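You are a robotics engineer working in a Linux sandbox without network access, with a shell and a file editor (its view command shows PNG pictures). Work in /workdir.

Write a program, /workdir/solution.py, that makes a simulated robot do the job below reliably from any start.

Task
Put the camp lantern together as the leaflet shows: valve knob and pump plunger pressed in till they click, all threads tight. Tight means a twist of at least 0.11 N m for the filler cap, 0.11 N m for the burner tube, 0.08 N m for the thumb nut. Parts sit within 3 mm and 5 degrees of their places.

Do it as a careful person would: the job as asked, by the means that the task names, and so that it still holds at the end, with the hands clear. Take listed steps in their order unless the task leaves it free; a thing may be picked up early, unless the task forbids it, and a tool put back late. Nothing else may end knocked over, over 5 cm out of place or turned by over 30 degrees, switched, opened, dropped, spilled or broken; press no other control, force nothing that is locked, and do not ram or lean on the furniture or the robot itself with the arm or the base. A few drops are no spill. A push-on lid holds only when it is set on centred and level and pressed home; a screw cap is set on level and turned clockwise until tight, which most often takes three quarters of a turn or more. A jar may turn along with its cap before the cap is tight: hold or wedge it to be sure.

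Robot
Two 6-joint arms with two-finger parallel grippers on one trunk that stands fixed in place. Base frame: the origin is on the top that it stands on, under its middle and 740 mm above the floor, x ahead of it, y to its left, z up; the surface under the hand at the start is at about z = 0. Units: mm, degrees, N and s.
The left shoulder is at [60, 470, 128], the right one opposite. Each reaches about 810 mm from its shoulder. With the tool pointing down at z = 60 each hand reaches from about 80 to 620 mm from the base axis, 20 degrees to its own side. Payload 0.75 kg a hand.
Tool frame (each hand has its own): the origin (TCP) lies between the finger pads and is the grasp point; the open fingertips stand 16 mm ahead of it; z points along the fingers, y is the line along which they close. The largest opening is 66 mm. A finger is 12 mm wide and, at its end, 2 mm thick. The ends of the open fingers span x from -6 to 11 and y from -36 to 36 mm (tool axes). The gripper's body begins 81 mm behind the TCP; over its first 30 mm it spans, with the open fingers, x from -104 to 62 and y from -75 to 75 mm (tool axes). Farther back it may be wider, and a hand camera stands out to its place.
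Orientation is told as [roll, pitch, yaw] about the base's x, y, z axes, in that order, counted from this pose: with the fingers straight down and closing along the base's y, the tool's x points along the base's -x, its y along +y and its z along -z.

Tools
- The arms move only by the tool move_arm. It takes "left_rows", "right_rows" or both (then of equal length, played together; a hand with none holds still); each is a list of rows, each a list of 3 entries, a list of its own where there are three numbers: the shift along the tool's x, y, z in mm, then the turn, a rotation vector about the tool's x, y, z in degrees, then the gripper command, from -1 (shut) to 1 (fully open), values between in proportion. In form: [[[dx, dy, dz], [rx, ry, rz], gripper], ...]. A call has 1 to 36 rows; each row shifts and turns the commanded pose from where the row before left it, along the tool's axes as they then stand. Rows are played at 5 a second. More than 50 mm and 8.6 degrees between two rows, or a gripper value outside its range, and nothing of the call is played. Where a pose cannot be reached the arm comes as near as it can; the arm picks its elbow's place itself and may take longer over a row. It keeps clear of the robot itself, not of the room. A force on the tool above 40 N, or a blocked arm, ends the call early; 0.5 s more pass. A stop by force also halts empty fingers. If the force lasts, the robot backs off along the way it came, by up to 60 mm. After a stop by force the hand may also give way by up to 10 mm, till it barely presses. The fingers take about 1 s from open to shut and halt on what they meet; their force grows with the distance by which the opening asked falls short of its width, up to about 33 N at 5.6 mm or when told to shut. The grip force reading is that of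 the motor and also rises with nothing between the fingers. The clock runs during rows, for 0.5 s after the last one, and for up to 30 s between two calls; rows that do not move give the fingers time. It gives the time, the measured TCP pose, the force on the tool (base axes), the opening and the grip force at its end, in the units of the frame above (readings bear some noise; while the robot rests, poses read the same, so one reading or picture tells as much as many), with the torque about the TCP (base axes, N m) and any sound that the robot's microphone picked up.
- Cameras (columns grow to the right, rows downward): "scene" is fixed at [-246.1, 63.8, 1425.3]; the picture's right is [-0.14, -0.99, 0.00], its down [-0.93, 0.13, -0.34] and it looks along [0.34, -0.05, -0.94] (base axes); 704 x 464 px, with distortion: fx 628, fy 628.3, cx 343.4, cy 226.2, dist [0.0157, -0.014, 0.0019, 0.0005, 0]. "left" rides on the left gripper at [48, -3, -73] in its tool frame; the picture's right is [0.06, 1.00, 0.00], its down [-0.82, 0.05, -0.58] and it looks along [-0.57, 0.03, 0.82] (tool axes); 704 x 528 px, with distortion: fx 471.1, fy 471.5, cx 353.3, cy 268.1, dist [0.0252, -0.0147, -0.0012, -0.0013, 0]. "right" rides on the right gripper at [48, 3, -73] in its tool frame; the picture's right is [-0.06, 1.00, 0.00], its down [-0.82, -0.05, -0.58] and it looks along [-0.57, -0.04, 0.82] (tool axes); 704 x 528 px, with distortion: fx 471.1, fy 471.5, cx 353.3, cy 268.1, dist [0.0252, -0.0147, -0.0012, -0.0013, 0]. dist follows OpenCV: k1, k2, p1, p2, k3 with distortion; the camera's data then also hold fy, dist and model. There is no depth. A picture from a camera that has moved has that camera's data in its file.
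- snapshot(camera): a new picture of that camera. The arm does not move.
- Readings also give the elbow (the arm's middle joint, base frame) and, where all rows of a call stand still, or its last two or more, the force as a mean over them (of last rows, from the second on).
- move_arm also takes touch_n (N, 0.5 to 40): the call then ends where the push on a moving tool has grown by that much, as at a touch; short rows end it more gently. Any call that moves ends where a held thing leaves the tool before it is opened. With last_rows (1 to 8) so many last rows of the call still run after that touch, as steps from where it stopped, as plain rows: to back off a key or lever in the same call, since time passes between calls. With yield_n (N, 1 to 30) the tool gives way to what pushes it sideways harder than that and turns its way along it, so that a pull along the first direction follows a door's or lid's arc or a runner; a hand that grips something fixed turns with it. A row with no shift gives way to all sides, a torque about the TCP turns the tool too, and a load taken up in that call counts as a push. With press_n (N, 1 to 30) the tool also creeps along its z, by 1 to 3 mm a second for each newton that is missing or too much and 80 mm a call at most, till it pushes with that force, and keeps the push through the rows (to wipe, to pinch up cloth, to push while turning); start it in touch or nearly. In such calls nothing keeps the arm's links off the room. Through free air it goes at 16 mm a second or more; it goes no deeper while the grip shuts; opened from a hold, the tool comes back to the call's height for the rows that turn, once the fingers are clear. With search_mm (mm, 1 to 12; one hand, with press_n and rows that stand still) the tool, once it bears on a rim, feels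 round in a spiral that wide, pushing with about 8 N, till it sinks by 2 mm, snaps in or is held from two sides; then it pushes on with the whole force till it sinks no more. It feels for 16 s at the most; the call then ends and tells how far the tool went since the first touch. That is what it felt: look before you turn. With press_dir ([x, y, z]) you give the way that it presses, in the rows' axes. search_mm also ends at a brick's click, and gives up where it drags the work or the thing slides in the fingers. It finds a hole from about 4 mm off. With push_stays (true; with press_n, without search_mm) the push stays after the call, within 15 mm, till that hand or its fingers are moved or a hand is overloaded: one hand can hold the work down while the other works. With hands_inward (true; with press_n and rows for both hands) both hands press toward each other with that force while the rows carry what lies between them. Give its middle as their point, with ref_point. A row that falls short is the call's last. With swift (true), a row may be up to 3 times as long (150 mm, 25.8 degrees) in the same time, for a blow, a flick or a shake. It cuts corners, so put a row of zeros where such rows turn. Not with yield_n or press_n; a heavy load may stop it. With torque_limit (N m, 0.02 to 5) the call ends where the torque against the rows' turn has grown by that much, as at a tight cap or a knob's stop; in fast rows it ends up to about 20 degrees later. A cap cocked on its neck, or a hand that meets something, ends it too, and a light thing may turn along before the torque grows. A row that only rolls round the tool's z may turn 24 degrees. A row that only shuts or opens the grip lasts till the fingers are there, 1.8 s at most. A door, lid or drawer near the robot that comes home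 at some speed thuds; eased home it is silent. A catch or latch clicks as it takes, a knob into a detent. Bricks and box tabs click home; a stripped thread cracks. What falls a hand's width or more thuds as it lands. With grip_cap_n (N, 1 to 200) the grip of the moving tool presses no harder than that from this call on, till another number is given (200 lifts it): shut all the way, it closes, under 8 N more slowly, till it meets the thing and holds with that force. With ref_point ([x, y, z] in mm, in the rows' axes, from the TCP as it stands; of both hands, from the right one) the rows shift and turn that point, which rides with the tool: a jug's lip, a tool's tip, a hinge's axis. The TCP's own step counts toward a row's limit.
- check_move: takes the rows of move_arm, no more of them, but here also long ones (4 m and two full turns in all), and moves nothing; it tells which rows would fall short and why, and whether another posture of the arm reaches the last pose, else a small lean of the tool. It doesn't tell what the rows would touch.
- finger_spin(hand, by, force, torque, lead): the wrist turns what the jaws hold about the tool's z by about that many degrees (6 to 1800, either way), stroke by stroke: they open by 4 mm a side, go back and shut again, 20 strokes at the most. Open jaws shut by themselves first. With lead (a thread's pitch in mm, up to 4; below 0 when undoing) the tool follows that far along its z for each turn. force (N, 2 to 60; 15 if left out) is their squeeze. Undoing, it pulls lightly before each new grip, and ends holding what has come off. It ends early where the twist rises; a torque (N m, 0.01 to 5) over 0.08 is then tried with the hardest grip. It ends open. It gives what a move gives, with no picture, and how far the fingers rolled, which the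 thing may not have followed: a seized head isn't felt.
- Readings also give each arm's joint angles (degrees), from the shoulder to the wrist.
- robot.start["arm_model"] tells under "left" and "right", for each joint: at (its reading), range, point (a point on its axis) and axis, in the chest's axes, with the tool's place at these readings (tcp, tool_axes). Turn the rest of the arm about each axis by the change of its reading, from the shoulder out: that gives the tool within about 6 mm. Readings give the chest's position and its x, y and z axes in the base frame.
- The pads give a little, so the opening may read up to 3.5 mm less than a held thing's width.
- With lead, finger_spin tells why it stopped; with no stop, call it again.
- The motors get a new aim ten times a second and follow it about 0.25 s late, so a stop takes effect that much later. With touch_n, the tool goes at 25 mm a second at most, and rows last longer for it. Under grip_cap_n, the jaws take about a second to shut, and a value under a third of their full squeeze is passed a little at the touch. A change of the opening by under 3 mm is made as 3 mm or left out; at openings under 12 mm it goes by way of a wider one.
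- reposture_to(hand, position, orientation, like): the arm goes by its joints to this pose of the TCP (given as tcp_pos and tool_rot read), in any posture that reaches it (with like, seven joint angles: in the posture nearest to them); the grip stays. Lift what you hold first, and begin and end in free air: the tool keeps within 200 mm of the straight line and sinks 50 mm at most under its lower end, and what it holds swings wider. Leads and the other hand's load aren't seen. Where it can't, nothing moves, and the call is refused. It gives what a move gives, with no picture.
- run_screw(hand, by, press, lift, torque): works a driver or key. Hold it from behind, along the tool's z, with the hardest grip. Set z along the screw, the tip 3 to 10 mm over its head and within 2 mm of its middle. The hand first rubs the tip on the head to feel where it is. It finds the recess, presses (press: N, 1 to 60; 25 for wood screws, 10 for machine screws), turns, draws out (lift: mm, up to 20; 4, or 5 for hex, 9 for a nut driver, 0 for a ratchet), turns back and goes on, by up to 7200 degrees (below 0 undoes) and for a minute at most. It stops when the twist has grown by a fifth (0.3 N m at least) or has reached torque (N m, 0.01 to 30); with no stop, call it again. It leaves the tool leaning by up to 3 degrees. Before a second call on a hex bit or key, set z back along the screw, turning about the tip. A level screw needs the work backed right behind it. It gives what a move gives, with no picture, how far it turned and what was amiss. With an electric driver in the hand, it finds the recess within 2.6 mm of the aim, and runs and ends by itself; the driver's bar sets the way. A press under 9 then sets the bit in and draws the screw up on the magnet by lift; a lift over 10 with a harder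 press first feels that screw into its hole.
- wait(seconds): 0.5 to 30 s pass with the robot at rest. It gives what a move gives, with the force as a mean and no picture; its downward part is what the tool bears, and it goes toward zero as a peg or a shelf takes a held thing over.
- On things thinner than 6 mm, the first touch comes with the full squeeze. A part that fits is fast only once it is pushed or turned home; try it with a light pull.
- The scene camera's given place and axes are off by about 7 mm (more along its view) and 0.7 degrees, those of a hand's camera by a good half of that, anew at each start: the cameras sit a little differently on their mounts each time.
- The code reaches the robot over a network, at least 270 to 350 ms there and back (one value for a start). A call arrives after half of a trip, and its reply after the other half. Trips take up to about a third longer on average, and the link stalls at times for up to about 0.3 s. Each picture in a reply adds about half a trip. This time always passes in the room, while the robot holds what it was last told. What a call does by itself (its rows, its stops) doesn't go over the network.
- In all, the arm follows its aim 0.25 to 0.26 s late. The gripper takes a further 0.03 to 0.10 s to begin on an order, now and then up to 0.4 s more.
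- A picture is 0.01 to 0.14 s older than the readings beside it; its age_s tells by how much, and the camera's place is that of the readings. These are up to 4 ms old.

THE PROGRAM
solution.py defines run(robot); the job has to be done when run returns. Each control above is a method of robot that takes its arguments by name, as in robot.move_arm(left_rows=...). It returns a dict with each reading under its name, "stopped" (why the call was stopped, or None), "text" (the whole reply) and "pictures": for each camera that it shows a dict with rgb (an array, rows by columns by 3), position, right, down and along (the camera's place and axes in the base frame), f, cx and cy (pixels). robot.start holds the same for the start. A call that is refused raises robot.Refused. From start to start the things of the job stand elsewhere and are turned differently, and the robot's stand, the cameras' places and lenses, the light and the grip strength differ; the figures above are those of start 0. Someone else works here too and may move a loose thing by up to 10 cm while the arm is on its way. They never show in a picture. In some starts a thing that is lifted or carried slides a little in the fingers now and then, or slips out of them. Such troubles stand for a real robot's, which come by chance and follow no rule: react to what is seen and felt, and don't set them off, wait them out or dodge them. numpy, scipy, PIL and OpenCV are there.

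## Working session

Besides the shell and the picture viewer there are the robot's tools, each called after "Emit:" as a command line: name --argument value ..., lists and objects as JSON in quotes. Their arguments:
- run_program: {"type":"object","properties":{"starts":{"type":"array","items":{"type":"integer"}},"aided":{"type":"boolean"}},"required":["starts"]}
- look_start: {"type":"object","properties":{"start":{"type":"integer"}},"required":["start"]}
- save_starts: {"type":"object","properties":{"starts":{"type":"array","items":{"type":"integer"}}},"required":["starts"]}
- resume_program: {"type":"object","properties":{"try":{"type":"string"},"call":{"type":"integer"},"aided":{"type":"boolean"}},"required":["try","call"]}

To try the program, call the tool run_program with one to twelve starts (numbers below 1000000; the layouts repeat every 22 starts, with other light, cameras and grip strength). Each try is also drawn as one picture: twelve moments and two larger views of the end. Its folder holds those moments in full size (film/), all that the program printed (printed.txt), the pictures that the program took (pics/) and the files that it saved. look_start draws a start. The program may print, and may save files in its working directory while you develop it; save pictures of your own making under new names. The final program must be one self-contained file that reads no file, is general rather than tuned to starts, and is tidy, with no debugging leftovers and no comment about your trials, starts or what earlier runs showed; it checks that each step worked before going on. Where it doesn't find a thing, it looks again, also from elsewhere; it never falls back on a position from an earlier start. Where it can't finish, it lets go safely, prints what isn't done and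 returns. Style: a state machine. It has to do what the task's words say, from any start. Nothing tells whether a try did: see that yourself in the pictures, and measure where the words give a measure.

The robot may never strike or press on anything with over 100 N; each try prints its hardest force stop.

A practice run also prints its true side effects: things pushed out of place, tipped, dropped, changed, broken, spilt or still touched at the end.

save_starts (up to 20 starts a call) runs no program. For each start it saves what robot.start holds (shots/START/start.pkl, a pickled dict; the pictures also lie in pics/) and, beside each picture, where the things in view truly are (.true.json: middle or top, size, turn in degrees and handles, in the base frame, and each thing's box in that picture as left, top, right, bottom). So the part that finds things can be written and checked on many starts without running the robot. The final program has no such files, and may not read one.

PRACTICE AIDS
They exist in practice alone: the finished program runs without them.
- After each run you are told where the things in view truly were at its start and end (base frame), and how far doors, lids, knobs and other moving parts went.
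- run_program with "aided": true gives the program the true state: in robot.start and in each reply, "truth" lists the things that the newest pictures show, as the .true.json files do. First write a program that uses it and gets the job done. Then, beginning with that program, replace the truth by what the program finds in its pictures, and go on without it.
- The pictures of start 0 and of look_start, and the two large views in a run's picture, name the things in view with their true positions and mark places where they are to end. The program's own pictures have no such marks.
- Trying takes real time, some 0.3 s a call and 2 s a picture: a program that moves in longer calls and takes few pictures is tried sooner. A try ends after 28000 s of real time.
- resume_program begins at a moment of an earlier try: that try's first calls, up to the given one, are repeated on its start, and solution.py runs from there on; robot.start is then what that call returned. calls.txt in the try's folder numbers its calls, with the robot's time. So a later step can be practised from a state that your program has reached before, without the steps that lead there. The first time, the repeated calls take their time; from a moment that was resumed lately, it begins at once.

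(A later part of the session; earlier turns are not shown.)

```bash
cd /workdir; cat src/84_find.py src/85_eyes.py
```

```text
# ---------------------------------------------------------------------- searching

class Finder:
    """Searches the table for a thing by its outline and colours in several views."""

    TABLE = np.array([(x, y) for x in range(90, 571, 60) for y in range(-540, 421, 60)])
    FOUND, PLAIN = 0.36, 0.52       # the least score of a thing taken as found, and one that ends the search
    FAINT = {"lantern globe": 0.55, "globe guard": 0.7, "tank": 0.8}     # glass, wire and what is hidden score less
    SEATS = {part.name: part.seat for part in LEAFLET}
    ORIGIN = np.zeros(3)

    def __init__(self, world):
        self.world = world

    def postures(self, body):
        """The ways a thing may rest at the origin, in groups, the likeliest first."""
        shape = body.shape
        if shape.flat:
            return [[turn(Z * yaw) for yaw in (0, -6, 6)], [turn(Z * yaw) for yaw in range(12, 170, 6)]]
        if body.name in ("tank", "plunger stand"):
            return [[pose(rot=self.world.where(body)[:3, :3] if body.known else None)]]
        step = 10 if shape.height > 3 * shape.radius else 20
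        lying = [lying_pose(shape, self.ORIGIN, heading) for heading in range(0, 360, step)]
        groups = [[pose()], lying, [grounded(shape, turn(X * 180))]]
        if shape.either_way:
            return [groups[0], lying[:len(lying) // 2]]
        return [groups[1], groups[0], groups[2]] if body.name == "pump plunger" else groups

    def tinted(self, view, shape, points):
        """Whether a view has all of a shape's telling colours about some points."""
        pixels = view.project(carry(inverse(self.world.camera(view)), points))
        (left, top), (right, bottom) = np.clip([pixels.min(0), pixels.max(0)], 0, view.size - 1).astype(int)
        return all((view.colours[letter].reshape(view.free.shape)[top:bottom + 1, left:right + 1] > 100).sum() > 20
                   for letter in set(shape.colours) - {"-"})

    def before_leaflet(self, spots):
        """The leaflet stands behind the green board, and its drawings are not to be taken for parts."""
        board = self.world["green board"]
        return (spots[:, 1] < -130) | (spots[:, 0] < (self.world.middle(board)[0] + 183 if board.known else 530))

    def likelihood(self, body, spots, home):
        """Things stay near where they were, and what lies beyond the blue board is no part."""
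        board, near = self.world["blue board"], 1.0
        if home is not None:
            near = 1 - 0.3 * ramp(norm(spots[..., :2] - home[:2], axis=-1), 200, 400)
        if not board.known or body.shape.flat or body.name == "tank":
            return near
        x, y, _ = self.world.middle(board)
        return near * np.where((spots[..., 1] < y - 165) | ((spots[..., 1] < -130) & (spots[..., 0] > x + 170)), 0.75, 1)

    def home(self, body):
        """Where a thing last was, or else the board on which it should be laid out."""
        board = self.world["blue board" if body.shape.radius > 40 else "green board"]
        if body.known:
            return self.world.middle(body)
        return self.world.middle(board) if board.known and body.shape.radius < 70 else None

    def candidates(self, body, views, postures, tiles, home):
        """The best guess on each tile of the table, as (merit, pose)."""
        world, shape = self.world, body.shape
        room = Room(world, without=[body])
        step, blur = (6, 4.0) if shape.radius > 70 else (3, 1.8)
        shifts, found, size = grid(30, step), [], 0.7 * min(shape.radius, shape.height)
        side = round(np.sqrt(len(shifts)))
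        others = [(inverse(world.where(other)), other.shape.distance if other.name == "tank" else
                   other.shape.outer_distance) for other in world.known()
                  if body not in (other, other.parent) and not (other.held or shape.flat or other.shape.flat)]
        box = np.array(list(itertools.product((-40, 40), (-40, 40), (0, min(shape.height, 2 * shape.radius)))))
        cameras = {view: inverse(world.camera(view)) for view in views}
        for tile in tiles:
            spots = np.c_[tile + shifts, room.floor(tile + shifts) * (not shape.flat)]
            anchor = spots[len(spots) // 2]
            shares = {view: view.shows(view.project(carry(back, anchor + postures[0][:3, 3] + thinned(shape.hull, 40))))
                      .mean() / norm(carry(back, anchor)) for view, back in cameras.items()}
            best = [view for view in sorted(views, key=shares.get, reverse=True)[:3] if shares[view] > 0]
            if not any(shape.flat or self.tinted(view, shape, np.vstack([box + anchor, spots[::20]])) for view in best):
                continue
            vacant = self.before_leaflet(spots) & np.all(
                [distance(carry(back, spots + size * Z)) > size / 2 for back, distance in others], axis=0)
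            guesses = []
            for posture in postures:
                total = seen = 0
                for view in best:
                    sketch = Sketch(view, shape, cameras[view] @ pose(anchor) @ posture)
                    moves = ((spots - anchor) @ cameras[view][:3, :3].T).astype(np.float32)[:, None]
                    score, share = sketch.judge(lambda points: view.project(
                        carry(sketch.seen_at, points).astype(np.float32) + moves), 70, blur)
                    score = score.astype(np.float32).reshape(side, side)
                    total = total + (0.5 * score + 0.5 * cv2.dilate(score, None)).ravel() * share
                    seen = seen + share
                merit = vacant * self.likelihood(body, spots, home) * total / (seen + 0.3)
                guesses.append((merit.max(), pose(spots[merit.argmax()]) @ posture))
            found.append(max(guesses, key=lambda guess: guess[0]))
        return found

    def shortlist(self, guesses, shape):
        """The poses of the few best guesses that lie apart."""
        kept, least = [], max([0.1] + [0.6 * merit for merit, _ in guesses])
        for merit, frame in sorted(guesses, key=lambda guess: -guess[0]):
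            if merit > least and all(norm((frame - other)[:2, 3]) > shape.radius / 2 for other in kept):
                kept.append(frame)
        return kept[:3]

    def variants(self, body, frame):
        """Poses to start a fit from, with their doubts: a thing may be perched on a board's edge."""
        shape, spot = body.shape, frame[:2, 3]
        if shape.flat or body.name == "tank":
            return [(frame, (5, 5, 0.05, 0.02, 0.02, 4))]
        if 50 < tilt_of(frame) < 130:
            return [(frame, (3, 3, 0.5, 1, 1, 6)), (frame, (3, 3, 3, 5, 5, 6))]
        for back, board in Room(self.world, without=[body]).boards:
            near = carry(back, np.c_[spot + [(0, 0), (1, 0), (0, 1)], np.zeros(3)])
            outside, *beside = board.rim_distance(near)
            if -5 < outside < shape.radius + 3:
                tilt = np.arctan2(board.height, shape.radius + max(outside, 0))
                lean = turn(np.cross(Z, unit(np.r_[np.subtract(beside, outside), 0])) * tilt / RAD)
                posture = pose(-np.r_[spot, 0]) @ frame
                posture[2, 3] = shape.height * (tilt_of(frame) > 90)
                return [(pose((*spot, height)) @ rotation @ posture, (3, 3, 1.5, 4, 4, 0)) for height, rotation in
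                        ((0, pose()), (board.height, pose()), (shape.radius * np.sin(tilt), lean))]
        return [(frame, (3, 3, 0.3, 0.5, 0.5, 0))]

    def turn_tank(self, views, reach=180):
        """Turn the tank, by some degrees at most, till its neck, stem and pump hole agree with the views.

        Says whether it has turned.
        """
        world, tank = self.world, self.world["tank"]
        marks = [(FITTINGS, pose())] + [(other.shape, other.local) for other in world.riding_on(tank)
                                        if norm(other.local[:2, 3]) > 20]
        sights = [(view, world.seen_at(view, tank)) for view in views if world.score([view], tank)[1] > 0.2]

        def merit(yaw):
            sketches = [Sketch(view, shape, seen_at @ turn(Z * yaw) @ local, spacing=3)
                        for view, seen_at in sights for shape, local in marks]
            return sum(np.multiply(*sketch.judge(blur=1.8))[0] for sketch in sketches) - 0.06 * (abs(yaw) > 4)

        yaw = max(sorted(range(-reach, reach + 1, 4), key=abs), key=merit)
        log("yaw", yaw, merit(yaw), merit(0))
        if abs(yaw) > 4 or reach == 180:
            world.put(tank, world.where(tank) @ turn(Z * yaw), (3, 3, 0.05, 0.02, 0.02, 3))
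        return abs(yaw) > 4

    def try_pose(self, body, views, frame, doubt, parent):
        """Fit a thing, with what rides on it, from a starting pose; gives its score."""
        world, group = self.world, [body] + self.world.riding_on(body)
        world.put(body, frame, doubt, parent)
        views = sorted(views, key=lambda view: off_centre(world.seen_at(view, body)))[:6]
        views = [view for view in views if world.joint_score([view], group)[1] > 0.25]
        if body.name == "tank":
            for view in views:
                world.fit([view], group, (10, 6, 4))
            self.turn_tank(views)
        if views:
            world.fit(views, group)
        score, seen = world.joint_score(views, group)
        return score * min(1, seen / 0.5)

    def expected(self, body):
        """Starting poses where a thing was last, and at its place on the lantern."""
        world, tank, starts = self.world, self.world["tank"], []
        if body is tank and body.known:
            starts.append((world.where(tank), (8, 8, 0.05, 0.02, 0.02, 4), None))
        if body.parent is tank:
            starts.append((world.where(body), (2, 2, 2, 2, 2, 0), tank))
        if body.known and body.name in self.SEATS:
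            seat = world.where(tank) @ pose(self.SEATS[body.name])
            if norm((seat - world.where(body))[:2, 3]) < 30:
                starts.append((seat, (0.5, 0.5, 4, 1, 1, 0), tank))
        return starts

    def find(self, body, views, everywhere=True, alone=False):
        """Search the whole table, or round a thing's last place; says whether it was found."""
        world, home, tries = self.world, self.home(body), []
        before = world.save(), [view.slip for view in views]

        def rewind(state, slips):
            world.restore(state)
            for view, slip in zip(views, slips):
                view.slip = slip

        def attempt(frame, doubt, parent, least):
            score = self.try_pose(body, views, frame, doubt, parent) * self.likelihood(body, frame[:3, 3], home)
            log("   try", body.name, score, world.middle(body), tilt_of(world.where(body)))
            if score > max([least] + [best + 0.025 for best, _ in tries]):
                tries.append((score, (world.save(), [view.slip for view in views])))
            rewind(*before)

        for start in self.expected(body):
            attempt(*start, self.PLAIN * self.FAINT.get(body.name, 1))
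        tiles = self.TABLE if everywhere else self.TABLE[abs(self.TABLE - home[:2]).max(1) < 150]
        for postures in self.postures(body):
            guesses = [guess for some in ([[view] for view in views] if alone else [views])
                       for guess in self.candidates(body, some, postures, tiles, home)]
            for guess in self.shortlist(guesses, body.shape):
                for variant in self.variants(body, guess):
                    attempt(*variant, None, self.FOUND)
            if tries and tries[-1][0] > self.PLAIN:
                break
        if tries:
            rewind(*tries[-1][1])
        return bool(tries)


def off_centre(seen_at):
    """How poorly a camera is placed to see something."""
    return norm(seen_at[:3, 3]) / 8 + angle_between(seen_at[:3, 3], Z)


# ----------------------------------------------------------------------- looking

class Eyes:
    """Keeps the world model true to the pictures."""

    # Where each camera looks to see the whole work area: x, y, heading, slant from the vertical.
    TOURS = {"right": [(300, -110, 10, 15), (340, -30, 55, 35), (330, -60, 85, 35), (240, -220, 75, 25),
                       (330, -250, 80, 25), (360, -380, 40, 25), (410, -360, 0, 28), (250, -350, 0, 5)],
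             "left": [(300, 290, -30, 10), (230, 190, 0, 5), (430, 230, 0, 28), (420, 150, -35, 30),
                      (340, 130, -80, 28), (220, 190, -80, 25), (230, 40, -75, 32), (320, -40, -80, 40),
                      (320, -20, -40, 35)]}
    PLAINEST_FIRST = ["green board", "blue board", "lantern hood", "burner pan", "globe guard", "burner tube",
                      "plunger stand", "valve knob", "filler cap", "steel collar", "thumb nut", "mesh mantle",
                      "pump plunger", "lantern globe"]
    SEEN, CLEARLY = 0.3, 0.55       # scores of a thing that is where it is thought to be
    # Other headings and slants for a viewpoint that is out of reach, the nearest first.
    SWERVES = sorted(itertools.product(range(-90, 91, 15), (0, -12, 12, -24)),
                     key=lambda swerve: abs(swerve[0]) + 2 * abs(swerve[1]))

    def __init__(self, world, arms):
        self.world, self.arms, self.finder = world, arms, Finder(world)
        self.tank = world["tank"]
        self.lost, self.missed, self.doubted = set(), set(), collections.Counter()
        self.variety = {arm: itertools.cycle([(0, 0), (12, 5), (-12, 0), (0, 10), (20, 0)]) for arm in arms}

    # Getting pictures.

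    def viewpoint(self, arm, room, target, heading, slant, distances=(320, 390)):
        """Joint angles at which the camera looks at a target, slanting toward a heading, or None."""
        camera = arm.chain.given_mount
        tool = hand_pose((0, 0, 0), heading, 35 - slant)
        sight = tool[:3, :3] @ camera[:3, :3] @ unit(np.array([0, -0.15, 1]))
        for distance in distances:
            goal = pose(target - distance * sight - carry(tool, camera[:3, 3])) @ tool
            joints = arm.chain.joints_for(goal)
            if joints is not None and norm(goal[:3, 3]) > 225 and room.clearance(arm.chain, goal, arm.OPEN, arm.held) > 22:
                return joints
        return None

    def tour(self, arm, stops):
        """Pictures from some stops, or from as near to them as the hand can get."""
        arm.other.travel(arm.other.park, rest=0)
        room, views = Room(self.world), []
        for x, y, heading, slant in np.add(stops, (0, 0, *next(self.variety[arm]))):
            postures = (self.viewpoint(arm, room, np.array([x, y, 20.0]), heading + swerve, slant + dip)
                        for swerve, dip in self.SWERVES)
            joints = next((joints for joints in postures if joints is not None), None)
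            if joints is not None:
                arm.travel(joints, rest=2)
                views.append(arm.look())
        return views

    def post(self, arm, target, keep_from, merit=lambda eye: 1):
        """Bring a hand to where it best sees a spot from the side, clear of some points; says if it could."""
        def worth(option):
            slant, swerve = option
            sight = (turn(Z * (arm.heading_to(target) + swerve)) @ turn(Y * -slant))[:3, 2]
            return merit(target + 330 * sight) * (1 - abs(slant - 58) / 120 - abs(swerve) / 400)

        room = Room(self.world, extra=keep_from)
        for slant, swerve in sorted(itertools.product((58, 48, 68, 38), range(-60, 61, 15)), key=worth, reverse=True):
            joints = self.viewpoint(arm, room, target, arm.heading_to(target) + swerve, slant, (300, 345, 400))
            if joints is not None and strain(joints) < 5:
                log("post", slant, swerve, worth((slant, swerve)), joints)
                arm.travel(joints, rest=2)
                return True
        return False

    def witness_merit(self, holder, frame):
        """Rates places for a second camera by how well it would see the foot of a held part at a pose.

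        It should look across the line of the holder's own camera.
        """
        world, shape = self.world, holder.held.shape
        tool = frame @ inverse(holder.held.local)
        foot = thinned(np.flatnonzero((shape.skin[:, 2] < 15) & (abs(shape.normals[:, 2]) < 0.5)), 60)
        points, normals = carry(frame, shape.skin[foot]), shape.normals[foot] @ frame[:3, :3].T
        screens = [(body.shape, inverse(world.where(body))) for body in [self.tank] + world.riding_on(self.tank)
                   if not body.shape.clear] + [(Hand(holder.opening), inverse(tool))]

        def merit(eye):
            front = points[normals @ (eye - frame[:3, 3]) > 0]
            hidden = np.any([screen.hides(carry(back, eye), carry(back, front)) for screen, back in screens], axis=0)
            across = abs(unit((eye - frame[:3, 3]) * [1, 1, 0]) @ tool[:3, 1])
            return (1.1 - hidden.mean()) * (0.5 + across)
        return merit

    # Finding things.

    def survey(self):
        """Look over the whole table, find the things and calibrate both arms by them."""
        self.identify(*(self.tour(arm, self.TOURS[arm.side]) for arm in self.arms))

    def identify(self, right, left):
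        world = self.world
        for views in (right, left):
            world.find_fingers(views)
        if not self.finder.find(self.tank, right, alone=True):
            raise Trouble("the tank is not to be seen")
        for view in sorted(left, key=lambda view: -world.score([view], self.tank)[1])[:3]:
            world.fit([view], [self.tank], (10, 6, 4))
        for name in self.PLAINEST_FIRST:
            self.finder.find(world[name], right + left)
        world.forget()
        world.fit(right + left, [None] + world.known(), (3, 2), search=False)
        if world["burner tube"].known and tilt_of(world.where(world["burner tube"])) < 20:
            world.pegs = carry(world.where(world["burner tube"]), TUBE_PEG.corners())
        log({body.name[-6:]: "%.2f" % world.score(right + left, body)[0] for body in world.known()})

    def find(self, body, everywhere=True):
        """Look for a thing round where it last was, then all over the table; says if it was found."""
        self.lost.discard(body)
        if body.known:
            spot = self.world.middle(body)
            for arm in sorted(self.arms, key=lambda arm: norm((spot - arm.chain.shoulder)[:2]) + 150 * bool(arm.held)):
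                stops = [(spot[0] + x, spot[1] + y, arm.heading_to(spot) + swerve, 30)
                         for x, y, swerve in ((0, 60, 45), (60, 0, 15), (-60, 0, -15), (0, -60, -45))]
                if self.search(body, self.tour(arm, stops), everywhere=False):
                    return True
        if everywhere:
            views = [view for arm in self.arms for view in self.tour(arm, self.TOURS[arm.side])]
            if self.search(body, views):
                return True
        self.missed.add(body)
        return False

    def search(self, body, views, everywhere=True):
        for view in views:
            self.world.fit([view], self.landmarks([view], [body]), (4, 2.5, 2))
        found = bool(views) and self.finder.find(body, views, everywhere)
        log("search", body.name, len(views), found, truth(body.name))
        keep(self.world, views[:3])
        return found

    # Following things.

    def landmarks(self, views, but):
        return [body for body in self.world.known() if body not in but and not body.held
                and self.world.score(views, body)[0] > self.SEEN]

    def track(self, views, doubts, *groups):
        """Fit groups of things to views after loosening some by their doubts, more so if need be.

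        Says for each group whether it is there or out of sight. A fit that the views do not
        bear out is taken back.
        """
        world, bodies = self.world, [body for group in groups for body in group]
        bodies += self.landmarks(views, bodies)
        before, tries = world.save(), []
        for scale in (1, 4):
            for body, doubt in doubts.items():
                world.loosen(body, scale * np.array(doubt))
            world.fit(views, bodies)
            scores = [score if seen > 0.15 else 1 for score, seen in (world.joint_score(views, group) for group in groups)]
            log("track", groups[0][0].name, scale, scores, [world.joint_score(views, group)[1] for group in groups])
            tries.append((sum(scores) - 0.01 * scale, scores, world.save()))
            keep(world, views * (scale == 1))
            self.rewind(before, views)
            if min(scores) > self.CLEARLY:
                break
        _, scores, state = max(tries, key=lambda each: each[0])
        there = [self.convincing(group, score) for group, score in zip(groups, scores)]
        if all(there):
            world.restore(state)
        return there

    def convincing(self, group, score):
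        """Whether a score will do. Less is asked of glass and wire, and of what has often been doubted."""
        first = group[0]
        wanted = max(self.SEEN, 0.44 - 0.04 * self.doubted[first]) if len(group) == 1 else self.SEEN
        if score > wanted * Finder.FAINT.get(first.name, 1):
            return True
        self.doubted[first] += 1
        return False

    def play(self, body):
        """How far a thing may have strayed from its estimate unseen."""
        if body is self.tank:
            return np.array((2, 2, 0, 0, 0, 1.5))
        return np.array((1.5, 1.5, 1.5, 3, 3, 3) if body.held else (1.5, 1.5, 0.3, 1, 1, 2))

    def find_pivot(self, views, body):
        """A part that bears on a rim swivels about the line between the fingers; try such swivels."""
        world, before, tries = self.world, self.world.save(), []
        lever = norm(carry(body.local, body.shape.hull)[:, ::2] - (0, 8), axis=1).max()
        for k in range(-5, 6):
            body.local = turned_about(body.local, Z * 8, turn(Y * k * np.clip(4 / lever / RAD, 2.5, 8)))
            local = body.local
            world.loosen(body, (1, 1, 1, 2, 2, 2))
            world.fit(views, [body], (6, 3), search=False)
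            tries.append((world.score(views, body)[0] - 0.004 * abs(k) - 0.02 * (k != 0), k, local))
            self.rewind(before, views)
        log("pivot", np.array([100 * each[0] for each in tries]).round().astype(int).tolist(), max(tries)[1])
        body.local = max(tries)[2]

    def rewind(self, state, views):
        self.world.restore(state)
        for view in views:
            view.slip = np.zeros(6)

    def write_off(self, body):
        """Take a thing for lost, somewhere near the spot under its last place."""
        self.world.put(body, pose(self.world.middle(body) * [1, 1, 0]), np.zeros(6))
        self.lost.add(body)

    def confirm(self, arm, body, doubt=1.0):
        """Whether a thing is about where it should be; takes note of others that are gone."""
        view = arm.look()
        group = [body] + self.world.riding_on(body)
        if not self.track([view], {body: doubt * self.play(body)}, group)[0]:
            if not body.held:
                self.lost.add(body)
            return False
        for other in self.world.riding_on(None):
            score, seen = self.world.joint_score([view], [other] + self.world.riding_on(other))
            if seen > 0.6 and score < 0.15 and other not in self.missed and not other.shape.flat:
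                self.lost.add(other)
        return True

    def in_hand(self, arm, pushed=False):
        """Learn how a thing sits in the fingers; says whether it is there."""
        views = [arm.look()]
        if pushed:
            self.find_pivot(views, arm.held)
        return self.track(views, {arm.held: self.play(arm.held)}, [arm.held])[0]

    def at_lantern(self, arms, body, doubt, slid, pushed=False):
        """Follow a part and the lantern, which may have slid; says whether the part is there."""
        lantern = [each for each in [self.tank] + self.world.riding_on(self.tank) if each is not body]
        views = [arm.look() for arm in arms]
        if pushed:
            self.find_pivot(views, body)
        doubts = {body: doubt, self.tank: (slid, slid, 0, 0, 0, slid)}
        part_there, lantern_there = self.track(views, doubts, [body], lantern)
        if lantern_there and any(Finder.SEATS[body.name][:2]) and self.finder.turn_tank(views, 40):
            part_there, lantern_there = self.track(views, doubts, [body], lantern)
        if not lantern_there:
            self.lost.add(self.tank)
            raise Trouble("the lantern is not where it was")
        return part_there
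```

```bash
cd /workdir; cat src/80_plan.py
```

```text
# ---------------------------------------------------------------------- planning

@dataclass
class Part:
    """How a part is handled. Places are told in the tank's frame."""
    name: str
    seat: tuple             # where its origin ends up
    gate: float             # the height of its origin where it starts to be a close fit
    grips: tuple            # (height, width, distance from the axis) of each place to hold it
    side_grips: tuple = ()  # the same for taking it up when it lies
    squeeze: float = 200
    clicks: bool = False
    twist: float = 0.0      # N m to which its thread is tightened
    foot: tuple = ()        # a wider grip for the last of that twist


TANK = Part("tank", (0, 0, 0), 0, ((94, 18, 0),))
LEAFLET = [
    Part("pump plunger", (*PUMP_HOLE, 15.5), 70, ((69, 22, 0),), ((32, 6, 0), (21, 6, 0), (6, 14, 0), (63, 22, 0)), clicks=True),
    Part("valve knob", (*VALVE_STEM, 70), 84, ((13, 26, 0),), ((9, 26, 0),), clicks=True),
    Part("filler cap", (*FILLER_NECK, 70.5), 83, ((13, 30, 0),), ((8, 30, 0),), twist=0.11),
    Part("steel collar", (0, 0, 70), 77, ((34, 56, 0),), ((18, 56, 0),), squeeze=15),
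    Part("burner pan", (0, 0, 112), 140, ((13.5, 28, 0),)),
    Part("burner tube", (0, 0, 126), 140, ((72, 14, 0),), ((10, 24, 0), (38, 14, 0)), twist=0.11,
         foot=(15, 24, 0)),
    Part("mesh mantle", (0, 0, 146), 212, ((34, 34, 0),), ((15, 34, 0), (22, 34, 0)), squeeze=6),
    Part("lantern globe", (0, 0, 116), 121, ((93, 3, 42.5), (93, 3, -42.5))),
    Part("globe guard", (0, 0, 116), 124, ((95, 3.3, 49.3), (95, 3.3, -49.3))),
    Part("lantern hood", (0, 0, 216), 256, ((22, 52, 0),)),
    Part("thumb nut", (0, 0, 242), 256, ((12, 24, 0),), ((8, 24, 0),), twist=0.08),
]
SPINS = np.array([turn(Z * spin) for spin in range(0, 360, 15)])


@dataclass
class Hold:
    """A way to hold a part: the tool's pose in the part's frame."""
    frame: np.ndarray
    width: float
    cost: float = 0.0

    @property
    def opening(self):
        return min(max(self.width + 12, 20), Arm.OPEN)


@dataclass
class Stance:
    """A tool pose at which a part is taken or left, with the ways in and out of it."""
    tool: np.ndarray
    raised: np.ndarray
    backed: np.ndarray
    cost: float


@dataclass
class Leg:
    """One carry: to the part's seat, to a rest, or to the other hand."""
    part: Part
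    arm: Arm
    hold: Hold
    cost: float
    rest: np.ndarray = None
    onward: "Leg" = None


def tilt_of(frame):
    return angle_between(frame[:3, 2], Z)


def levelled(frame):
    """The same pose of a round part, spun about its axis till its y is level."""
    return frame @ turn(Z * np.arctan2(frame[2, 1], frame[2, 0]) / RAD)


def grounded(shape, rotation):
    """A shape's pose when it is turned some way and touches the table with its middle over the origin."""
    frame = pose(rot=rotation[:3, :3]) @ pose(-shape.middle)
    return pose(-Z * carry(frame, shape.hull)[:, 2].min()) @ frame


@functools.cache
def on_its_side(shape):
    """A shape lying at the origin, tipped so that it rests on both of its ends."""
    return min((grounded(shape, turn(Y * tilt)) for tilt in range(80, 101)),
               key=lambda frame: carry(frame, shape.middle)[2])


def lying_pose(shape, spot, heading):
    return pose(spot) @ turn(Z * heading) @ on_its_side(shape)


def standing(frame):
    """The pose upright on the table that is nearest to a given one."""
    return pose(frame[:3, 3] * [1, 1, 0], (swing(frame[:3, 2], Z) @ frame)[:3, :3])


def strain(joints):
    """How awkward a posture is."""
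    return (max(0, 55 - joints[2]) / 12 + max(0, joints[4] - 108) / 8 + max(0, 40 - joints[4]) / 8
            + abs(joints[3]) / 60 + (joints[5] / 110) ** 2 + max(0, abs(joints[5]) - 140) / 8)


def awkwardness(arm, spots, easy_reach):
    """How hard it is for an arm to get to each of some spots on the table, as too far or too near the body."""
    x, y = (spots - arm.chain.shoulder[:2]).T
    beyond = np.maximum(np.hypot(x, y) - easy_reach, 0)
    return 0.4 * beyond + beyond ** 2 / 120 + 25 * np.maximum(abs(np.arctan2(y, x)) / RAD - arm.chain.high[0] + 3.5, 0)


def holds(grips, leans, upright=0):
    """Holds at some grips with the tool leaning from the part's axis, the best first."""
    found = [Hold(pose((0, offset, height)) @ turn(Y * (180 + lean)) @ pose(-Z * ahead), width,
                  abs(abs(lean) - upright) / 8 + (ahead - 7) / 3 + rank / 2)
             for rank, (height, width, offset) in enumerate(grips) for lean in leans for ahead in (7, 11)
             if not offset or (abs(lean) <= 30 and ahead == 7)]
    return sorted(found, key=lambda hold: hold.cost)


def cheapest(options):
    return min(filter(None, options), key=lambda option: option.cost, default=None)


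class Planner:
    """Chooses arms, holds and resting places by reach and free space.

    With spare = 1 it leaves room for what will turn out differently; with 0 it takes what works.
    """

    LEANS = (0, -15, 15, -30, 30, -45, 45)
    SIDE_LEANS = [sign * lean for lean in (90, 105, 75, 120, 60, 135, 180) for sign in (-1, 1)]

    def __init__(self, world, arms, spare):
        self.world, self.arms, self.spare = world, arms, spare
        self.tank = world["tank"]
        self.chance, self.dice = 0, np.random.default_rng(0)    # varies a choice that keeps failing

    def lantern(self):
        return [self.tank] + self.world.riding_on(self.tank)

    def stack_top(self, but):
        return max((self.world.middle(body)[2] + body.shape.height / 2 for body in self.lantern() if body is not but),
                   default=0)

    def clear_height(self, part):
        """The height of a part's origin at which it is clear of the lantern."""
        return 7 + (part.gate if any(part.seat[:2]) else self.stack_top(self.world[part.name]))

    def seat(self, part, height=None):
        x, y, z = part.seat
        return self.world.where(self.tank) @ pose((x, y, z if height is None else height))

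    def stance(self, arm, body, frame, hold, room, rise=30, back=55, near=None):
        """The best spin of a hold about a part's axis, or None where none is in reach and clear."""
        own = carry(inverse(hold.frame), body.shape.hull)
        if hand_distance(own, hold.opening).min() < self.spare - 0.5:
            return None
        back = max(back, 16 + 8 * self.spare - own[:, 2].min())
        tools, reachable = levelled(frame) @ SPINS @ hold.frame, []
        for tool in tools[(tools[:, 2, 2] < 0.2) & (abs(tools[:, 2, 1]) < 0.9)]:
            stance = Stance(tool, pose(Z * rise) @ tool, tool @ pose(-Z * back), 0)
            postures = list(itertools.takewhile(lambda joints: joints is not None, (
                arm.chain.joints_for(each, 2 + 2 * self.spare) for each in (stance.raised, stance.backed, tool))))
            if len(postures) == 3 and np.ptp(postures, axis=0).max() < 60:
                stance.cost = max(map(strain, postures)) + 4 * abs(tool[2, 1]) + 2 * (1 + tool[2, 2])
                stance.cost += 0 if near is None else angle_between(tool[:3, 1], near[:3, 1]) / 10
                stance.cost += 1.5 * self.chance * self.dice.random()
                reachable.append(stance)
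        best = None
        for stance in sorted(reachable, key=lambda each: each.cost):
            if best and stance.cost > best.cost:
                break
            gaps = list(itertools.takewhile(lambda gap: gap > 2 * self.spare - 1.5, (
                room.clearance(arm.chain, tool, hold.opening) for tool in (
                    stance.tool, stance.tool @ pose(-Z * 12), stance.tool @ pose(-Z * 30), stance.backed,
                    pose(Z * rise / 2) @ stance.tool, stance.raised))))
            if len(gaps) == 6:
                above = [room.clearance(arm.chain, pose(Z * height) @ stance.backed, arm.OPEN) for height in (40, 90)]
                stance.cost += (8 - min(gaps[0], 8)) / 6 + (14 - min(*gaps[1:], 14)) / 4 + (14 - min(*above, 14)) / 10
                best = cheapest([best, stance])
        return best

    def release_height(self, part, hold):
        """Parts are held down to their seat, but no finger fits between guard and globe."""
        if part.name != "globe guard":
            return part.seat[2]
        fingertips = carry(hold.frame, hand_corners(hold.opening)[:8])[:, 2].min()
        return self.world.middle(self.world["lantern globe"])[2] + 52.5 - fingertips

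    def seating(self, arm, part, hold, room=None):
        body, seat = self.world[part.name], self.seat(part, self.release_height(part, hold))
        top, tool = self.clear_height(part), seat @ hold.frame
        room = room or Room(self.world, close_to=self.lantern(), without=[body])
        over_top = (top + 15 - tool[2, 3]) * min(1, 1 + 4 * (-tool[2, 2] - 1))
        return self.stance(arm, body, seat, hold, room, top - seat[2, 3], max(55 if part.clicks else 20, over_top))

    def seatings(self, part):
        """The legs that would seat a part if it could be taken that way, the best first."""
        room = Room(self.world, close_to=self.lantern(), without=[self.world[part.name]])
        return sorted((Leg(part, arm, hold, 1.5 * hold.cost + stance.cost)
                       for hold in holds(part.grips, (0,) if part.twist or part.clicks else self.LEANS)
                       for arm in self.arms for stance in [self.seating(arm, part, hold, room)] if stance),
                      key=lambda leg: leg.cost)

    def direct(self, body, frame, seatings, room):
        """The best leg that takes a part from a pose to its seat, or None."""
        best = None
        for leg in seatings:
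            if best is None or leg.cost < best.cost:
                taking = self.stance(leg.arm, body, frame, leg.hold, room)
                best = cheapest([best, taking and replace(leg, cost=leg.cost + taking.cost)])
        return best

    def takings(self, part, room, frame=None):
        """The ways to take a part from where it is, or from another pose, the best first."""
        body = self.world[part.name]
        frame = self.world.where(body) if frame is None else frame
        some_holds = (holds(part.side_grips, self.SIDE_LEANS, 90) if tilt_of(frame) > 50 else
                      holds(part.grips, self.LEANS))
        return sorted((Leg(part, arm, hold, hold.cost + stance.cost) for hold in some_holds for arm in self.arms
                       for stance in [self.stance(arm, body, frame, hold, room)] if stance),
                      key=lambda leg: leg.cost)

    def leaving(self, arm, body, rest, hold, room):
        """The stance that leaves a part at a rest or, if the fingertips stand out below it, just over it."""
        drops = (0,) if self.spare else (0, 4, 8)
        return next(filter(None, (self.stance(arm, body, pose(Z * drop) @ rest, hold, room) for drop in drops)), None)

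    def shifting(self, body, takings, rest, room):
        """The best of some takings that can also leave the part at a rest, or None."""
        best = None
        for leg in takings:
            if best is None or leg.cost < best.cost:
                leaving = self.leaving(leg.arm, body, rest, leg.hold, room)
                best = cheapest([best, leaving and replace(leg, cost=leg.cost + leaving.cost, rest=rest)])
        return best

    def rests(self, size, cost_of, count, room, apart=35):
        """Free, flat spots for something of a size, the cheapest by cost_of(spots, free) first."""
        spots = grid(230, 5) + (290, 20)
        free, level = np.array(room.leeway(spots)) - size
        usable = (free > 10) & (level > 4) & (norm(spots, axis=1) > 195 + size / 3)
        costs = cost_of(spots, free) + spots @ self.dice.normal(0, 0.25 * self.chance, 2)
        spots, found = spots[usable][np.argsort(costs[usable])], []
        while len(spots) and len(found) < count:
            found.append(np.r_[spots[0], room.floor(spots[:1])])
            spots = spots[norm(spots - spots[0], axis=1) > apart]
        return found

    def for_both(self, spots, free):
        return sum(awkwardness(arm, spots, 490) for arm in self.arms) - np.minimum(free, 70)

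    def for_right(self, spots, free):
        return awkwardness(self.arms[0], spots, 400) - np.minimum(free, 110)

    def meeting(self, body, giving, taking):
        """The giver's and the taker's stances for a hand-over in the air, or None."""
        room, best = Room(self.world, without=[body]), None
        side = np.sign(taking.arm.chain.shoulder[1])
        for spot, tilt, heading in itertools.product(((300, 0, 250), (280, -side * 50, 280), (270, side * 40, 290)),
                                                     (40, 20, 60, 80), (115, 90, 140)):
            frame = pose(spot) @ turn(Z * side * heading) @ turn(Y * tilt) @ pose(-body.shape.middle)
            giver = self.stance(giving.arm, body, frame, giving.hold, room, 0)
            if giver and (best is None or giver.cost < best.cost):
                hand = giving.arm.skin(giver.tool, giving.hold.width)
                taker = self.stance(taking.arm, body, frame, taking.hold,
                                    Room(self.world, without=[body], extra=hand), 0)
                if taker and (best is None or giver.cost + taker.cost < best.cost):
                    best = Stance(giver.tool, None, giver.backed, giver.cost + taker.cost)
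            if best and best.cost < 9:
                break
        return best

    def next_leg(self, part, without=()):
        """The first leg of the easiest way to get a part to its seat, or None."""
        body, seatings = self.world[part.name], self.seatings(part)
        room = Room(self.world, self.lantern() if body.parent is self.tank else (), [body, *without])
        way = self.from_lying if tilt_of(self.world.where(body)) > 50 else self.from_standing
        return way(part, body, seatings, room)

    def clearing(self, part, others):
        """A leg that sets aside one of some loose parts that block a part, or None."""
        world, spot = self.world, self.world.middle(self.world[part.name])
        near = sorted((other for other in others if world[other.name].known),
                      key=lambda other: norm(world.middle(world[other.name])[:2] - spot[:2])
                      - world[other.name].shape.bound)[:3]
        for blockers in [[other] for other in near] + [near[:2], near]:
            if blockers and self.next_leg(part, [world[other.name] for other in blockers]):
                for other in blockers:
                    leg = self.setting_aside(other, self.takings(other, Room(world, without=[world[other.name]])))
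                    if leg:
                        return leg
        return None

    def setting_aside(self, part, takings):
        """The best of some takings that leaves a part on a roomy spot, the same way up if it can."""
        body = self.world[part.name]
        shape, frame, room = body.shape, self.world.where(body), Room(self.world, without=[body])

        def cost_of(spots, free):
            away = norm(spots - frame[:2, 3], axis=1)
            return (awkwardness(takings[0].arm, spots, 470) - np.minimum(free, 80)
                    + 0.15 * away - 0.6 * np.minimum(away, 100))

        postures = sorted((pose(), on_its_side(shape), grounded(shape, turn(X * 180))),
                          key=lambda posture: abs(tilt_of(posture) - tilt_of(frame)))
        if body.held:       # the last resort: just as it hangs from an upright hand
            postures.append(grounded(shape, turn(Y * 180) @ body.local))
        for posture in postures if takings else ():
            upright = abs(posture[2, 2]) > 0.999
            for spot in self.rests(shape.radius if upright else shape.bound, cost_of, 6, room):
                leg = cheapest(self.shifting(body, takings, pose(spot) @ turn(Z * heading) @ posture, room)
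                               for heading in ((0,) if upright else (90, 0, 180, 270)))
                if leg:
                    return leg
        return None

    def from_standing(self, part, body, seatings, room):
        best, takings = self.direct(body, self.world.where(body), seatings, room), None
        for count, spot in enumerate(spot for cost_of, many in ((self.for_both, 24), (self.for_right, 12))
                                     for spot in self.rests(body.shape.radius, cost_of, many, room, 25)):
            if best and best.cost < 10 + count / 2:
                break
            takings = takings or self.takings(part, room)
            second = self.direct(body, pose(spot), seatings, room)
            first = second and self.shifting(body, takings, pose(spot), room)
            if first:
                first.cost += 5 + second.cost
                best = cheapest([best, first])
        return best

    def handing(self, body, takings, seatings):
        """The best of some takings after which the other hand can take the part over and seat it, or None."""
        best = None
        for arm in self.arms:
            onward = cheapest(leg for leg in seatings if leg.arm is not arm)
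            for leg in [leg for leg in takings if onward and leg.arm is arm][:5]:
                if best is None or leg.cost + onward.cost + 6 < best.cost:
                    meeting = self.meeting(body, leg, onward)
                    best = cheapest([best, meeting and replace(leg, cost=leg.cost + onward.cost + meeting.cost,
                                                               onward=onward)])
        return best

    def from_lying(self, part, body, seatings, room):
        takings = self.takings(part, room)
        best = self.handing(body, takings, seatings)
        for count, spot in enumerate(self.rests(body.shape.bound, self.for_both, 10, room)):
            if best and best.cost < 20 + 2 * count:
                break
            for rest in (lying_pose(body.shape, spot, heading) for heading in (90, 0, 180, 270)):
                first = self.shifting(body, takings, rest, room)
                second = first and self.handing(body, self.takings(part, room, rest), seatings)
                best = cheapest([best, second and replace(first, cost=first.cost + second.cost + 3)])
        return best

    def serves(self, frame, parts, spare):
        """Whether the right hand can stand upright over the places of some parts, with some reach to spare."""
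        arm = self.arms[0]
        spots = [carry(frame, (*part.seat[:2], part.gate + part.grips[0][0] + 14)) for part in parts]
        return all(arm.chain.joints_for(hand_pose(spot, arm.heading_to(spot)) @ pose(-X * spare)) is not None
                   for spot in spots)

    def station(self, parts):
        """The leg that slides the tank to where some parts can be fitted, or None if there is no need or way."""
        shoulder, frame = self.arms[0].chain.shoulder[:2], self.world.where(self.tank)
        room, radius = Room(self.world, without=self.lantern()), self.tank.shape.radius

        def cost_of(spots, free):
            return (2 * np.maximum(norm(spots - shoulder, axis=1), 440) - np.minimum(free, 40)
                    + 0.8 * norm(spots - frame[:2, 3], axis=1))

        spots = self.rests(radius, cost_of, 400, room, apart=1)
        ways = np.linspace(frame[:2, 3], np.reshape(spots, (-1, 3))[:, :2], 20)
        gaps = np.min(room.leeway(ways.reshape(-1, 2)), axis=0).reshape(20, -1) - radius
        rests = [pose(spot, frame[:3, :3]) for spot, free in zip(spots, gaps.T) if free.min() > min(free[0], 4) - 1]
        upright = [part for part in parts if part.clicks or part.twist]
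        fittings = [part for part in upright if any(part.seat[:2])] or upright
        for some, spare in [(upright, 16), (upright, 10)] + [(fittings, spare) for spare in (10, 6, 2, -2)]:
            if self.serves(frame, some, spare - 5):
                break
            rest = next((rest for rest in rests if self.serves(rest, some, spare)), None)
            if rest is not None:
                takings = self.takings(TANK, Room(self.world, self.lantern(), [self.tank]))
                return self.shifting(self.tank, takings, rest, room)
        return None
```

```bash
cd /workdir; cp -r src dev/src_031; cat dev/t10.py; cat dev/build.sh; cat src/20_shapes.py | sed -n 1,231p
```

```text
from tools import *
import sol
def load_survey(d):
    st=int(d.rstrip('/').split('start')[-1]); r=FakeRobot(st%22)
    r.start=dict(r.start)
    fs=sorted(glob.glob(d+'/pics/*_right.png'))[1:9],sorted(glob.glob(d+'/pics/*_left.png'))[1:10]
    ch=[Chain(r.start,s) for s in('right','left')]; w=World(ch); arms=[Arm(r,w,c) for c in ch]
    V=[[View(loadpic(f),c,{},{c:66.}) for f in ff] for ff,c in zip(fs,ch)]
    T=truth_of(st)
    if st%22==17: T['filler cap']=dict(centre=[224,209,13],tilt=10,yaw=0); T['valve knob']=dict(centre=[263,130,16],tilt=0,yaw=0)
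    return w,arms,V,T
def report(w,V,T):
    VV=V[0]+V[1]; out=[]
    D={n:w.middle(w[n])-np.array(T[n]['centre']) for n in SHAPES if n in T and w[n].known}
    m=np.median([d for n,d in D.items()],axis=0)*[1,1,0]
    for n in SHAPES:
        b=w[n]
        if not b.known: out.append(n.split()[-1][:4]+':MISSING'); continue
        sc=w.score(VV,b); o='%s:%.2f'%(n.split()[-1][:4],sc[0])
        if n in D:
            e=D[n]-m
            if 'board' in n: e[2]=0
            if norm(e)>2.5: o+='(OFF %s)'%e.round()
            if abs(tilt_of(w.where(b))-T[n].get('tilt',0))>4 and n!='pump plunger': o+='(TILT %.0f/%.0f)'%(tilt_of(w.where(b)),T[n].get('tilt',0))
            if n=='tank':
                y=np.arctan2(w.where(b)[1,0],w.where(b)[0,0])/RAD; o+='(yaw %.1f)'%((y-T[n]['yaw']+180)%360-180)
        out.append(o)
    print('shift',m[:2],' '.join(out),flush=True)
if __name__=='__main__':
    verbose='-v' in sys.argv
    def lg(*a):
        if verbose: print('%.0fs'%(time.time()-t0),*[('%.2f'%x if isinstance(x,(float,np.floating)) else x) for x in a],flush=True)
    sol.log=lg; sol.keep=lambda *a:None
    for d in [a for a in sys.argv[1:] if a[0]!='-']:
        d=glob.glob('/workdir/runs/'+d)[0]; t0=time.time()
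        w,arms,V,T=load_survey(d); E=Eyes(w,arms); E.identify(*V)
        print(d[-11:],'%.0fs'%(time.time()-t0),end=' '); report(w,V,T)
        pickle.dump((w.save()[0].values().__iter__().__next__(),[c.errors for c in w.slots],{n:b.local for n,b in w.bodies.items()},[v.slip for v in V[0]+V[1]]),open(d+'/id.pkl','wb'))
        sheet([overlay(w,v) for v in V[0]+V[1]],5,d+'/id.jpg',.5)
#!/bin/bash
# build.sh: dev build (logging inlined) -> solution.py ; build.sh final: clean build -> solution.py
cd /workdir; cat src/*.py > dev/sol.py
grep -vE '^\s*(log|keep)\(' dev/sol.py > dev/final.py
if [ "$1" = final ]; then cp dev/final.py solution.py; else cat dev/sol.py dev/inline.py dev/cfg.py > solution.py; fi
python3 -c "import ast;ast.parse(open('solution.py').read());ast.parse(open('dev/final.py').read())"
# ----------------------------------------------------------------------- shapes

class Lathe:
    """A solid of revolution about z.

    The profile runs (radius, height) from the bottom outward, up and inward.
    Each stretch has a colour letter; at the corners listed as soft only the
    outline shows, and no crease.
    """

    def __init__(self, profile, colours, soft=(), at=(0, 0)):
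        self.profile = np.array(profile, float)
        self.colours, self.soft, self.at = colours, soft, np.r_[at, 0.0]
        self.sides = np.diff(self.profile, axis=0)
        self.normals = unit(np.c_[self.sides[:, 1], -self.sides[:, 0]])

    def ring(self, radius, height, angles):
        return self.at + np.c_[radius * np.cos(angles), radius * np.sin(angles),
                               height + 0 * angles]

    def facing(self, side, corner, angles, eye):
        radius, height = self.profile[corner]
        outward = eye[0] * np.cos(angles) + eye[1] * np.sin(angles) - radius
        return self.normals[side, 0] * outward + self.normals[side, 1] * (eye[2] - height) > 0

    def edges(self, eye, spacing):
        """Points and directions of the creases and outlines seen from eye."""
        eye = eye - self.at
        points, directions = [], []
        for i in range(1, len(self.sides)):
            radius, height = self.profile[i] + 0.02 * unit(self.normals[i - 1] + self.normals[i])
            angles = circle(radius, spacing)
            below, above = self.facing(i - 1, i, angles, eye), self.facing(i, i, angles, eye)
            angles = angles[below != above if i in self.soft else below | above]
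            points.append(self.ring(radius, height, angles))
            directions.append(np.c_[-np.sin(angles), np.cos(angles), 0 * angles])
        for start, side, normal in zip(self.profile, self.sides, self.normals):
            count = int(norm(side) / spacing + 0.5)
            reach = normal[0] * np.hypot(*eye[:2])
            offset = normal @ (start - [0, eye[2]])
            if count == 0 or normal[0] < 0.05 or abs(offset) >= reach:
                continue
            line = start + 0.05 * normal + (np.arange(count)[:, None] + 0.5) / count * side
            for sign in (-1, 1):
                angle = np.arctan2(eye[1], eye[0]) + sign * np.arccos(offset / reach)
                points.append(self.ring(*line.T, np.full(count, angle)))
                along = unit(np.r_[side[0] * np.cos(angle), side[0] * np.sin(angle), side[1]])
                directions.append(np.tile(along, (count, 1)))
        return np.vstack(points), np.vstack(directions)

    def faces(self, spacing):
        """Points spread over the surface, their normals and their colour letters."""
        points, normals, colours = [], [], []
        for start, side, normal, colour in zip(self.profile, self.sides, self.normals, self.colours):
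            count = max(1, round(norm(side) / spacing))
            for k in range(count):
                radius, height = start + 0.05 * normal + (k + 0.5) / count * side
                angles = circle(radius, spacing)
                points.append(self.ring(radius, height, angles))
                normals.append(self.ring(*normal, angles) - self.at)
                colours += colour * len(angles)
        return np.vstack(points), np.vstack(normals), np.array(colours)

    def corners(self):
        return np.vstack([self.ring(radius, height, circle(radius, 7)) for radius, height in self.profile])

    def hides(self, eye, points):
        """Which points have this solid between them and the eye."""
        rays = unit(eye - points)
        span = norm(eye - points, axis=1)[:, None]
        points = points - self.at
        rise = np.where(abs(self.sides[:, 1]) < 1e-3, 1e-3, self.sides[:, 1])
        slope = self.sides[:, 0] / rise
        height = points[:, 2:] - self.profile[:-1, 1]
        radius, growth = self.profile[:-1, 0] + slope * height, slope * rays[:, 2:]
        a = (rays[:, :2] ** 2).sum(1)[:, None] - growth ** 2 + 1e-12
        b = (rays[:, :2] * points[:, :2]).sum(1)[:, None] - radius * growth
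        c = (points[:, :2] ** 2).sum(1)[:, None] - radius ** 2
        square = b * b - a * c
        root = np.sqrt(np.maximum(square, 0))
        hit = np.zeros(len(points), bool)
        for far in ((-b - root) / a, (-b + root) / a):
            share = (height + far * rays[:, 2:]) / rise
            hit |= ((square > 0) & (far > 0.8) & (far < span) & (share >= 0) & (share <= 1)).any(1)
        return hit

    def distance(self, points):
        """Signed distance from the surface, below zero inside."""
        points = points - self.at
        flat = np.c_[np.hypot(points[:, 0], points[:, 1]), points[:, 2]]
        starts = self.profile
        sides = np.roll(starts, -1, 0) - starts
        rel = flat[:, None] - starts
        share = np.clip((rel * sides).sum(2) / ((sides ** 2).sum(1) + 1e-9), 0, 1)
        gap = norm(rel - share[..., None] * sides, axis=2).min(1)
        level = (rel[..., 1] < 0) != (rel[..., 1] < sides[:, 1])
        left = rel[..., 0] < sides[:, 0] * rel[..., 1] / np.where(sides[:, 1] == 0, 1, sides[:, 1])
        return np.where((level & left).sum(1) % 2, -gap, gap)


class Plate:
    """A flat board, centred on z and standing on z = 0."""

    def __init__(self, length, width, height, colour):
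        self.half, self.height, self.colour = np.array([length, width]) / 2, height, colour

    def edges(self, eye, spacing):
        points, directions = [], []
        for out in (X, Y, -X, -Y):
            along = np.cross(Z, out)
            reach, half = abs(out[:2]) @ self.half, abs(along[:2]) @ self.half
            height = 0.0 if eye @ out > reach else self.height
            steps = np.arange(4 - half, half - 4, spacing)[:, None]
            points.append(out * reach + Z * height + steps * along)
            directions.append(np.tile(along, (len(steps), 1)))
        return np.vstack(points), np.vstack(directions)

    def faces(self, spacing):
        xs, ys = (np.linspace(5 - half, half - 5, int(2 * half / spacing)) for half in self.half)
        points = np.array([(x, y, self.height) for x in xs for y in ys])
        return points, np.tile(Z, (len(points), 1)), np.full(len(points), self.colour)

    def corners(self):
        return np.array(list(itertools.product(*np.outer(self.half, (-1, 1)), (0, self.height))))

    def hides(self, eye, points):
        return np.zeros(len(points), bool)

    def distance(self, points):
        out = np.c_[abs(points[:, :2]) - self.half, points[:, 2] - self.height]
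        return norm(np.maximum(out, 0), axis=1) + np.minimum(out.max(1), 0)


def circle(radius, spacing):
    return np.linspace(0, 2 * np.pi, max(8, int(2 * np.pi * radius / spacing)), endpoint=False)


class Shape:
    """The solids that make up one thing, in its own frame with the origin under its middle."""

    def __init__(self, radius, height, *solids, clear=False, either_way=False):
        self.radius, self.height, self.solids = radius, height, solids
        self.clear, self.either_way = clear, either_way
        self.middle = Z * height / 2
        self.bound = np.hypot(radius, height / 2)
        faces = [solid.faces(max(4.0, radius / 7)) for solid in solids]
        self.skin, self.normals, self.colours = (np.concatenate(part) for part in zip(*faces))
        self.flat = isinstance(solids[0], Plate)
        self.hull = np.vstack([self.skin[::2]] + [solid.corners() for solid in solids])

    def edges(self, eye, spacing):
        found = [solid.edges(eye, spacing) for solid in self.solids]
        points, directions = (np.vstack(part) for part in zip(*found))
        seen = ~self.hides(eye, points)
        return points[seen], directions[seen]

    def hides(self, eye, points):
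        return np.any([solid.hides(eye, points) for solid in self.solids], axis=0)

    def distance(self, points):
        return np.min([solid.distance(points) for solid in self.solids], axis=0)

    def rim_distance(self, points):
        """For a board, how far outside its rim points are, seen from above."""
        return (abs(points[:, :2]) - self.solids[0].half).max(1)

    def outer_distance(self, points):
        """A lower bound on the distance from the cylinder that holds the shape."""
        return np.maximum(norm(points[:, :2], axis=1) - self.radius,
                          abs(points[:, 2] - self.height / 2) - self.height / 2)


# Colour letters: Green, bLue, Brass, Red, Steel or white, Dark, wOod, leaTher, "-" for any.
PUMP_HOLE, FILLER_NECK, VALVE_STEM = (53, 0), (-53, 0), (0, -54)
SHAPES = {
    "tank": Shape(
        75, 140,
        Lathe([(0, 0), (75, 0), (75, 61), (73, 66.5), (69.4, 70), (25, 70), (25, 75), (22.5, 77),
               (9, 77), (9, 112), (4, 112), (4, 139), (3, 140), (0, 140)],
              "-GGGGGGGBBBBB", soft=(2, 3, 6, 10, 11, 12)),
        Lathe([(0, 70), (9.8, 70), (9.8, 81.5), (8.5, 83), (7.2, 83), (0, 83)], "-BBB-",
              soft=(2, 3), at=FILLER_NECK),
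        Lathe([(0, 70), (4, 70), (4, 83), (3, 84), (0, 84)], "-BBB", soft=(2, 3), at=VALVE_STEM),
        Lathe([(8, 70.1), (7.6, 70.1), (0, 70.1)], "-D", at=PUMP_HOLE)),
    "pump plunger": Shape(
        11, 75,
        Lathe([(0, 0), (5.6, 0), (7, 1.8), (7, 11.3), (3, 11.3), (3, 47.7), (7, 47.7), (7, 57),
               (11, 57), (11, 73.5), (9.5, 75), (0, 75)], "TTTTSSSDDDD", soft=(1, 2, 9, 10))),
    "valve knob": Shape(
        13, 20, Lathe([(0, 0), (13, 0), (13, 18), (11, 20), (0, 20)], "RRRR")),
    "filler cap": Shape(
        15, 19, Lathe([(0, 0), (15, 0), (15, 17), (13, 19), (0, 19)], "BBBB")),
    "steel collar": Shape(
        28, 42, Lathe([(25.3, 1), (25.3, 0), (28, 0), (28, 42), (25.3, 42), (25.3, 1)], "-SSS-"),
        either_way=True),
    "burner pan": Shape(
        56, 14,
        Lathe([(4.6, 0), (56, 0), (56, 11.5), (53.6, 11.5), (53.6, 2.5), (40, 2.5), (40, 6), (38, 6),
               (38, 2.5), (14, 2.5), (14, 14), (4.6, 14), (4.6, 1)], "SSSSSSSSSSS-", soft=(6, 8))),
    "burner tube": Shape(
        12, 130,
        Lathe([(0, 0), (12, 0), (12, 20), (7, 20), (7, 83.5), (5.3, 86), (3.2, 86), (3.2, 129),
               (2, 130), (0, 130)], "BBBBBBBBB", soft=(5, 6, 7, 8))),
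    "mesh mantle": Shape(
        17, 45,
        Lathe([(7.5, 1), (7.5, 0), (14, 0), (17, 8), (17, 37), (14, 45), (7.5, 45), (7.5, 1)],
              "-SSSSS-", soft=(3, 4)), either_way=True),
    "lantern globe": Shape(
        44, 100, Lathe([(41, 0), (44, 0), (44, 100), (41, 100), (41, 1)], "----"),
        clear=True, either_way=True),
    "globe guard": Shape(
        51, 94,
        Lathe([(47.7, 81), (47.7, 80), (51, 80), (51, 94), (47.7, 94), (47.7, 81)], "-SSSS"),
        Lathe([(47.7, 0), (51, 0), (51, 14), (47.7, 14), (47.7, 1)], "SSSS"), either_way=True),
    "lantern hood": Shape(
        64, 25,
        Lathe([(3.8, 0), (64, 0), (64, 3), (26, 11), (26, 22), (23, 25), (3.8, 25), (3.8, 1)],
              "-GGGGG-", soft=(1,))),
    "thumb nut": Shape(
        12, 25,
        Lathe([(0, 0), (12, 0), (12, 15), (10.8, 20), (7.5, 23.6), (3.5, 25), (0, 25)], "BBBBBB",
              soft=(3, 4, 5))),
    "plunger stand": Shape(
        13.5, 18, Lathe([(7.6, 0), (13.5, 0), (13.5, 18), (7.6, 18), (7.6, 1)], "OOO-")),
    "green board": Shape(156, 6, Plate(220, 220, 6, "G")),
    "blue board": Shape(209, 6, Plate(290, 300, 6, "L")),
}
FITTINGS = Shape(75, 84, *SHAPES["tank"].solids[1:])
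TUBE_PEG = Lathe([(0, 0), (4, 0), (4, 7), (4, 14), (0, 14)], "OOOO")
```

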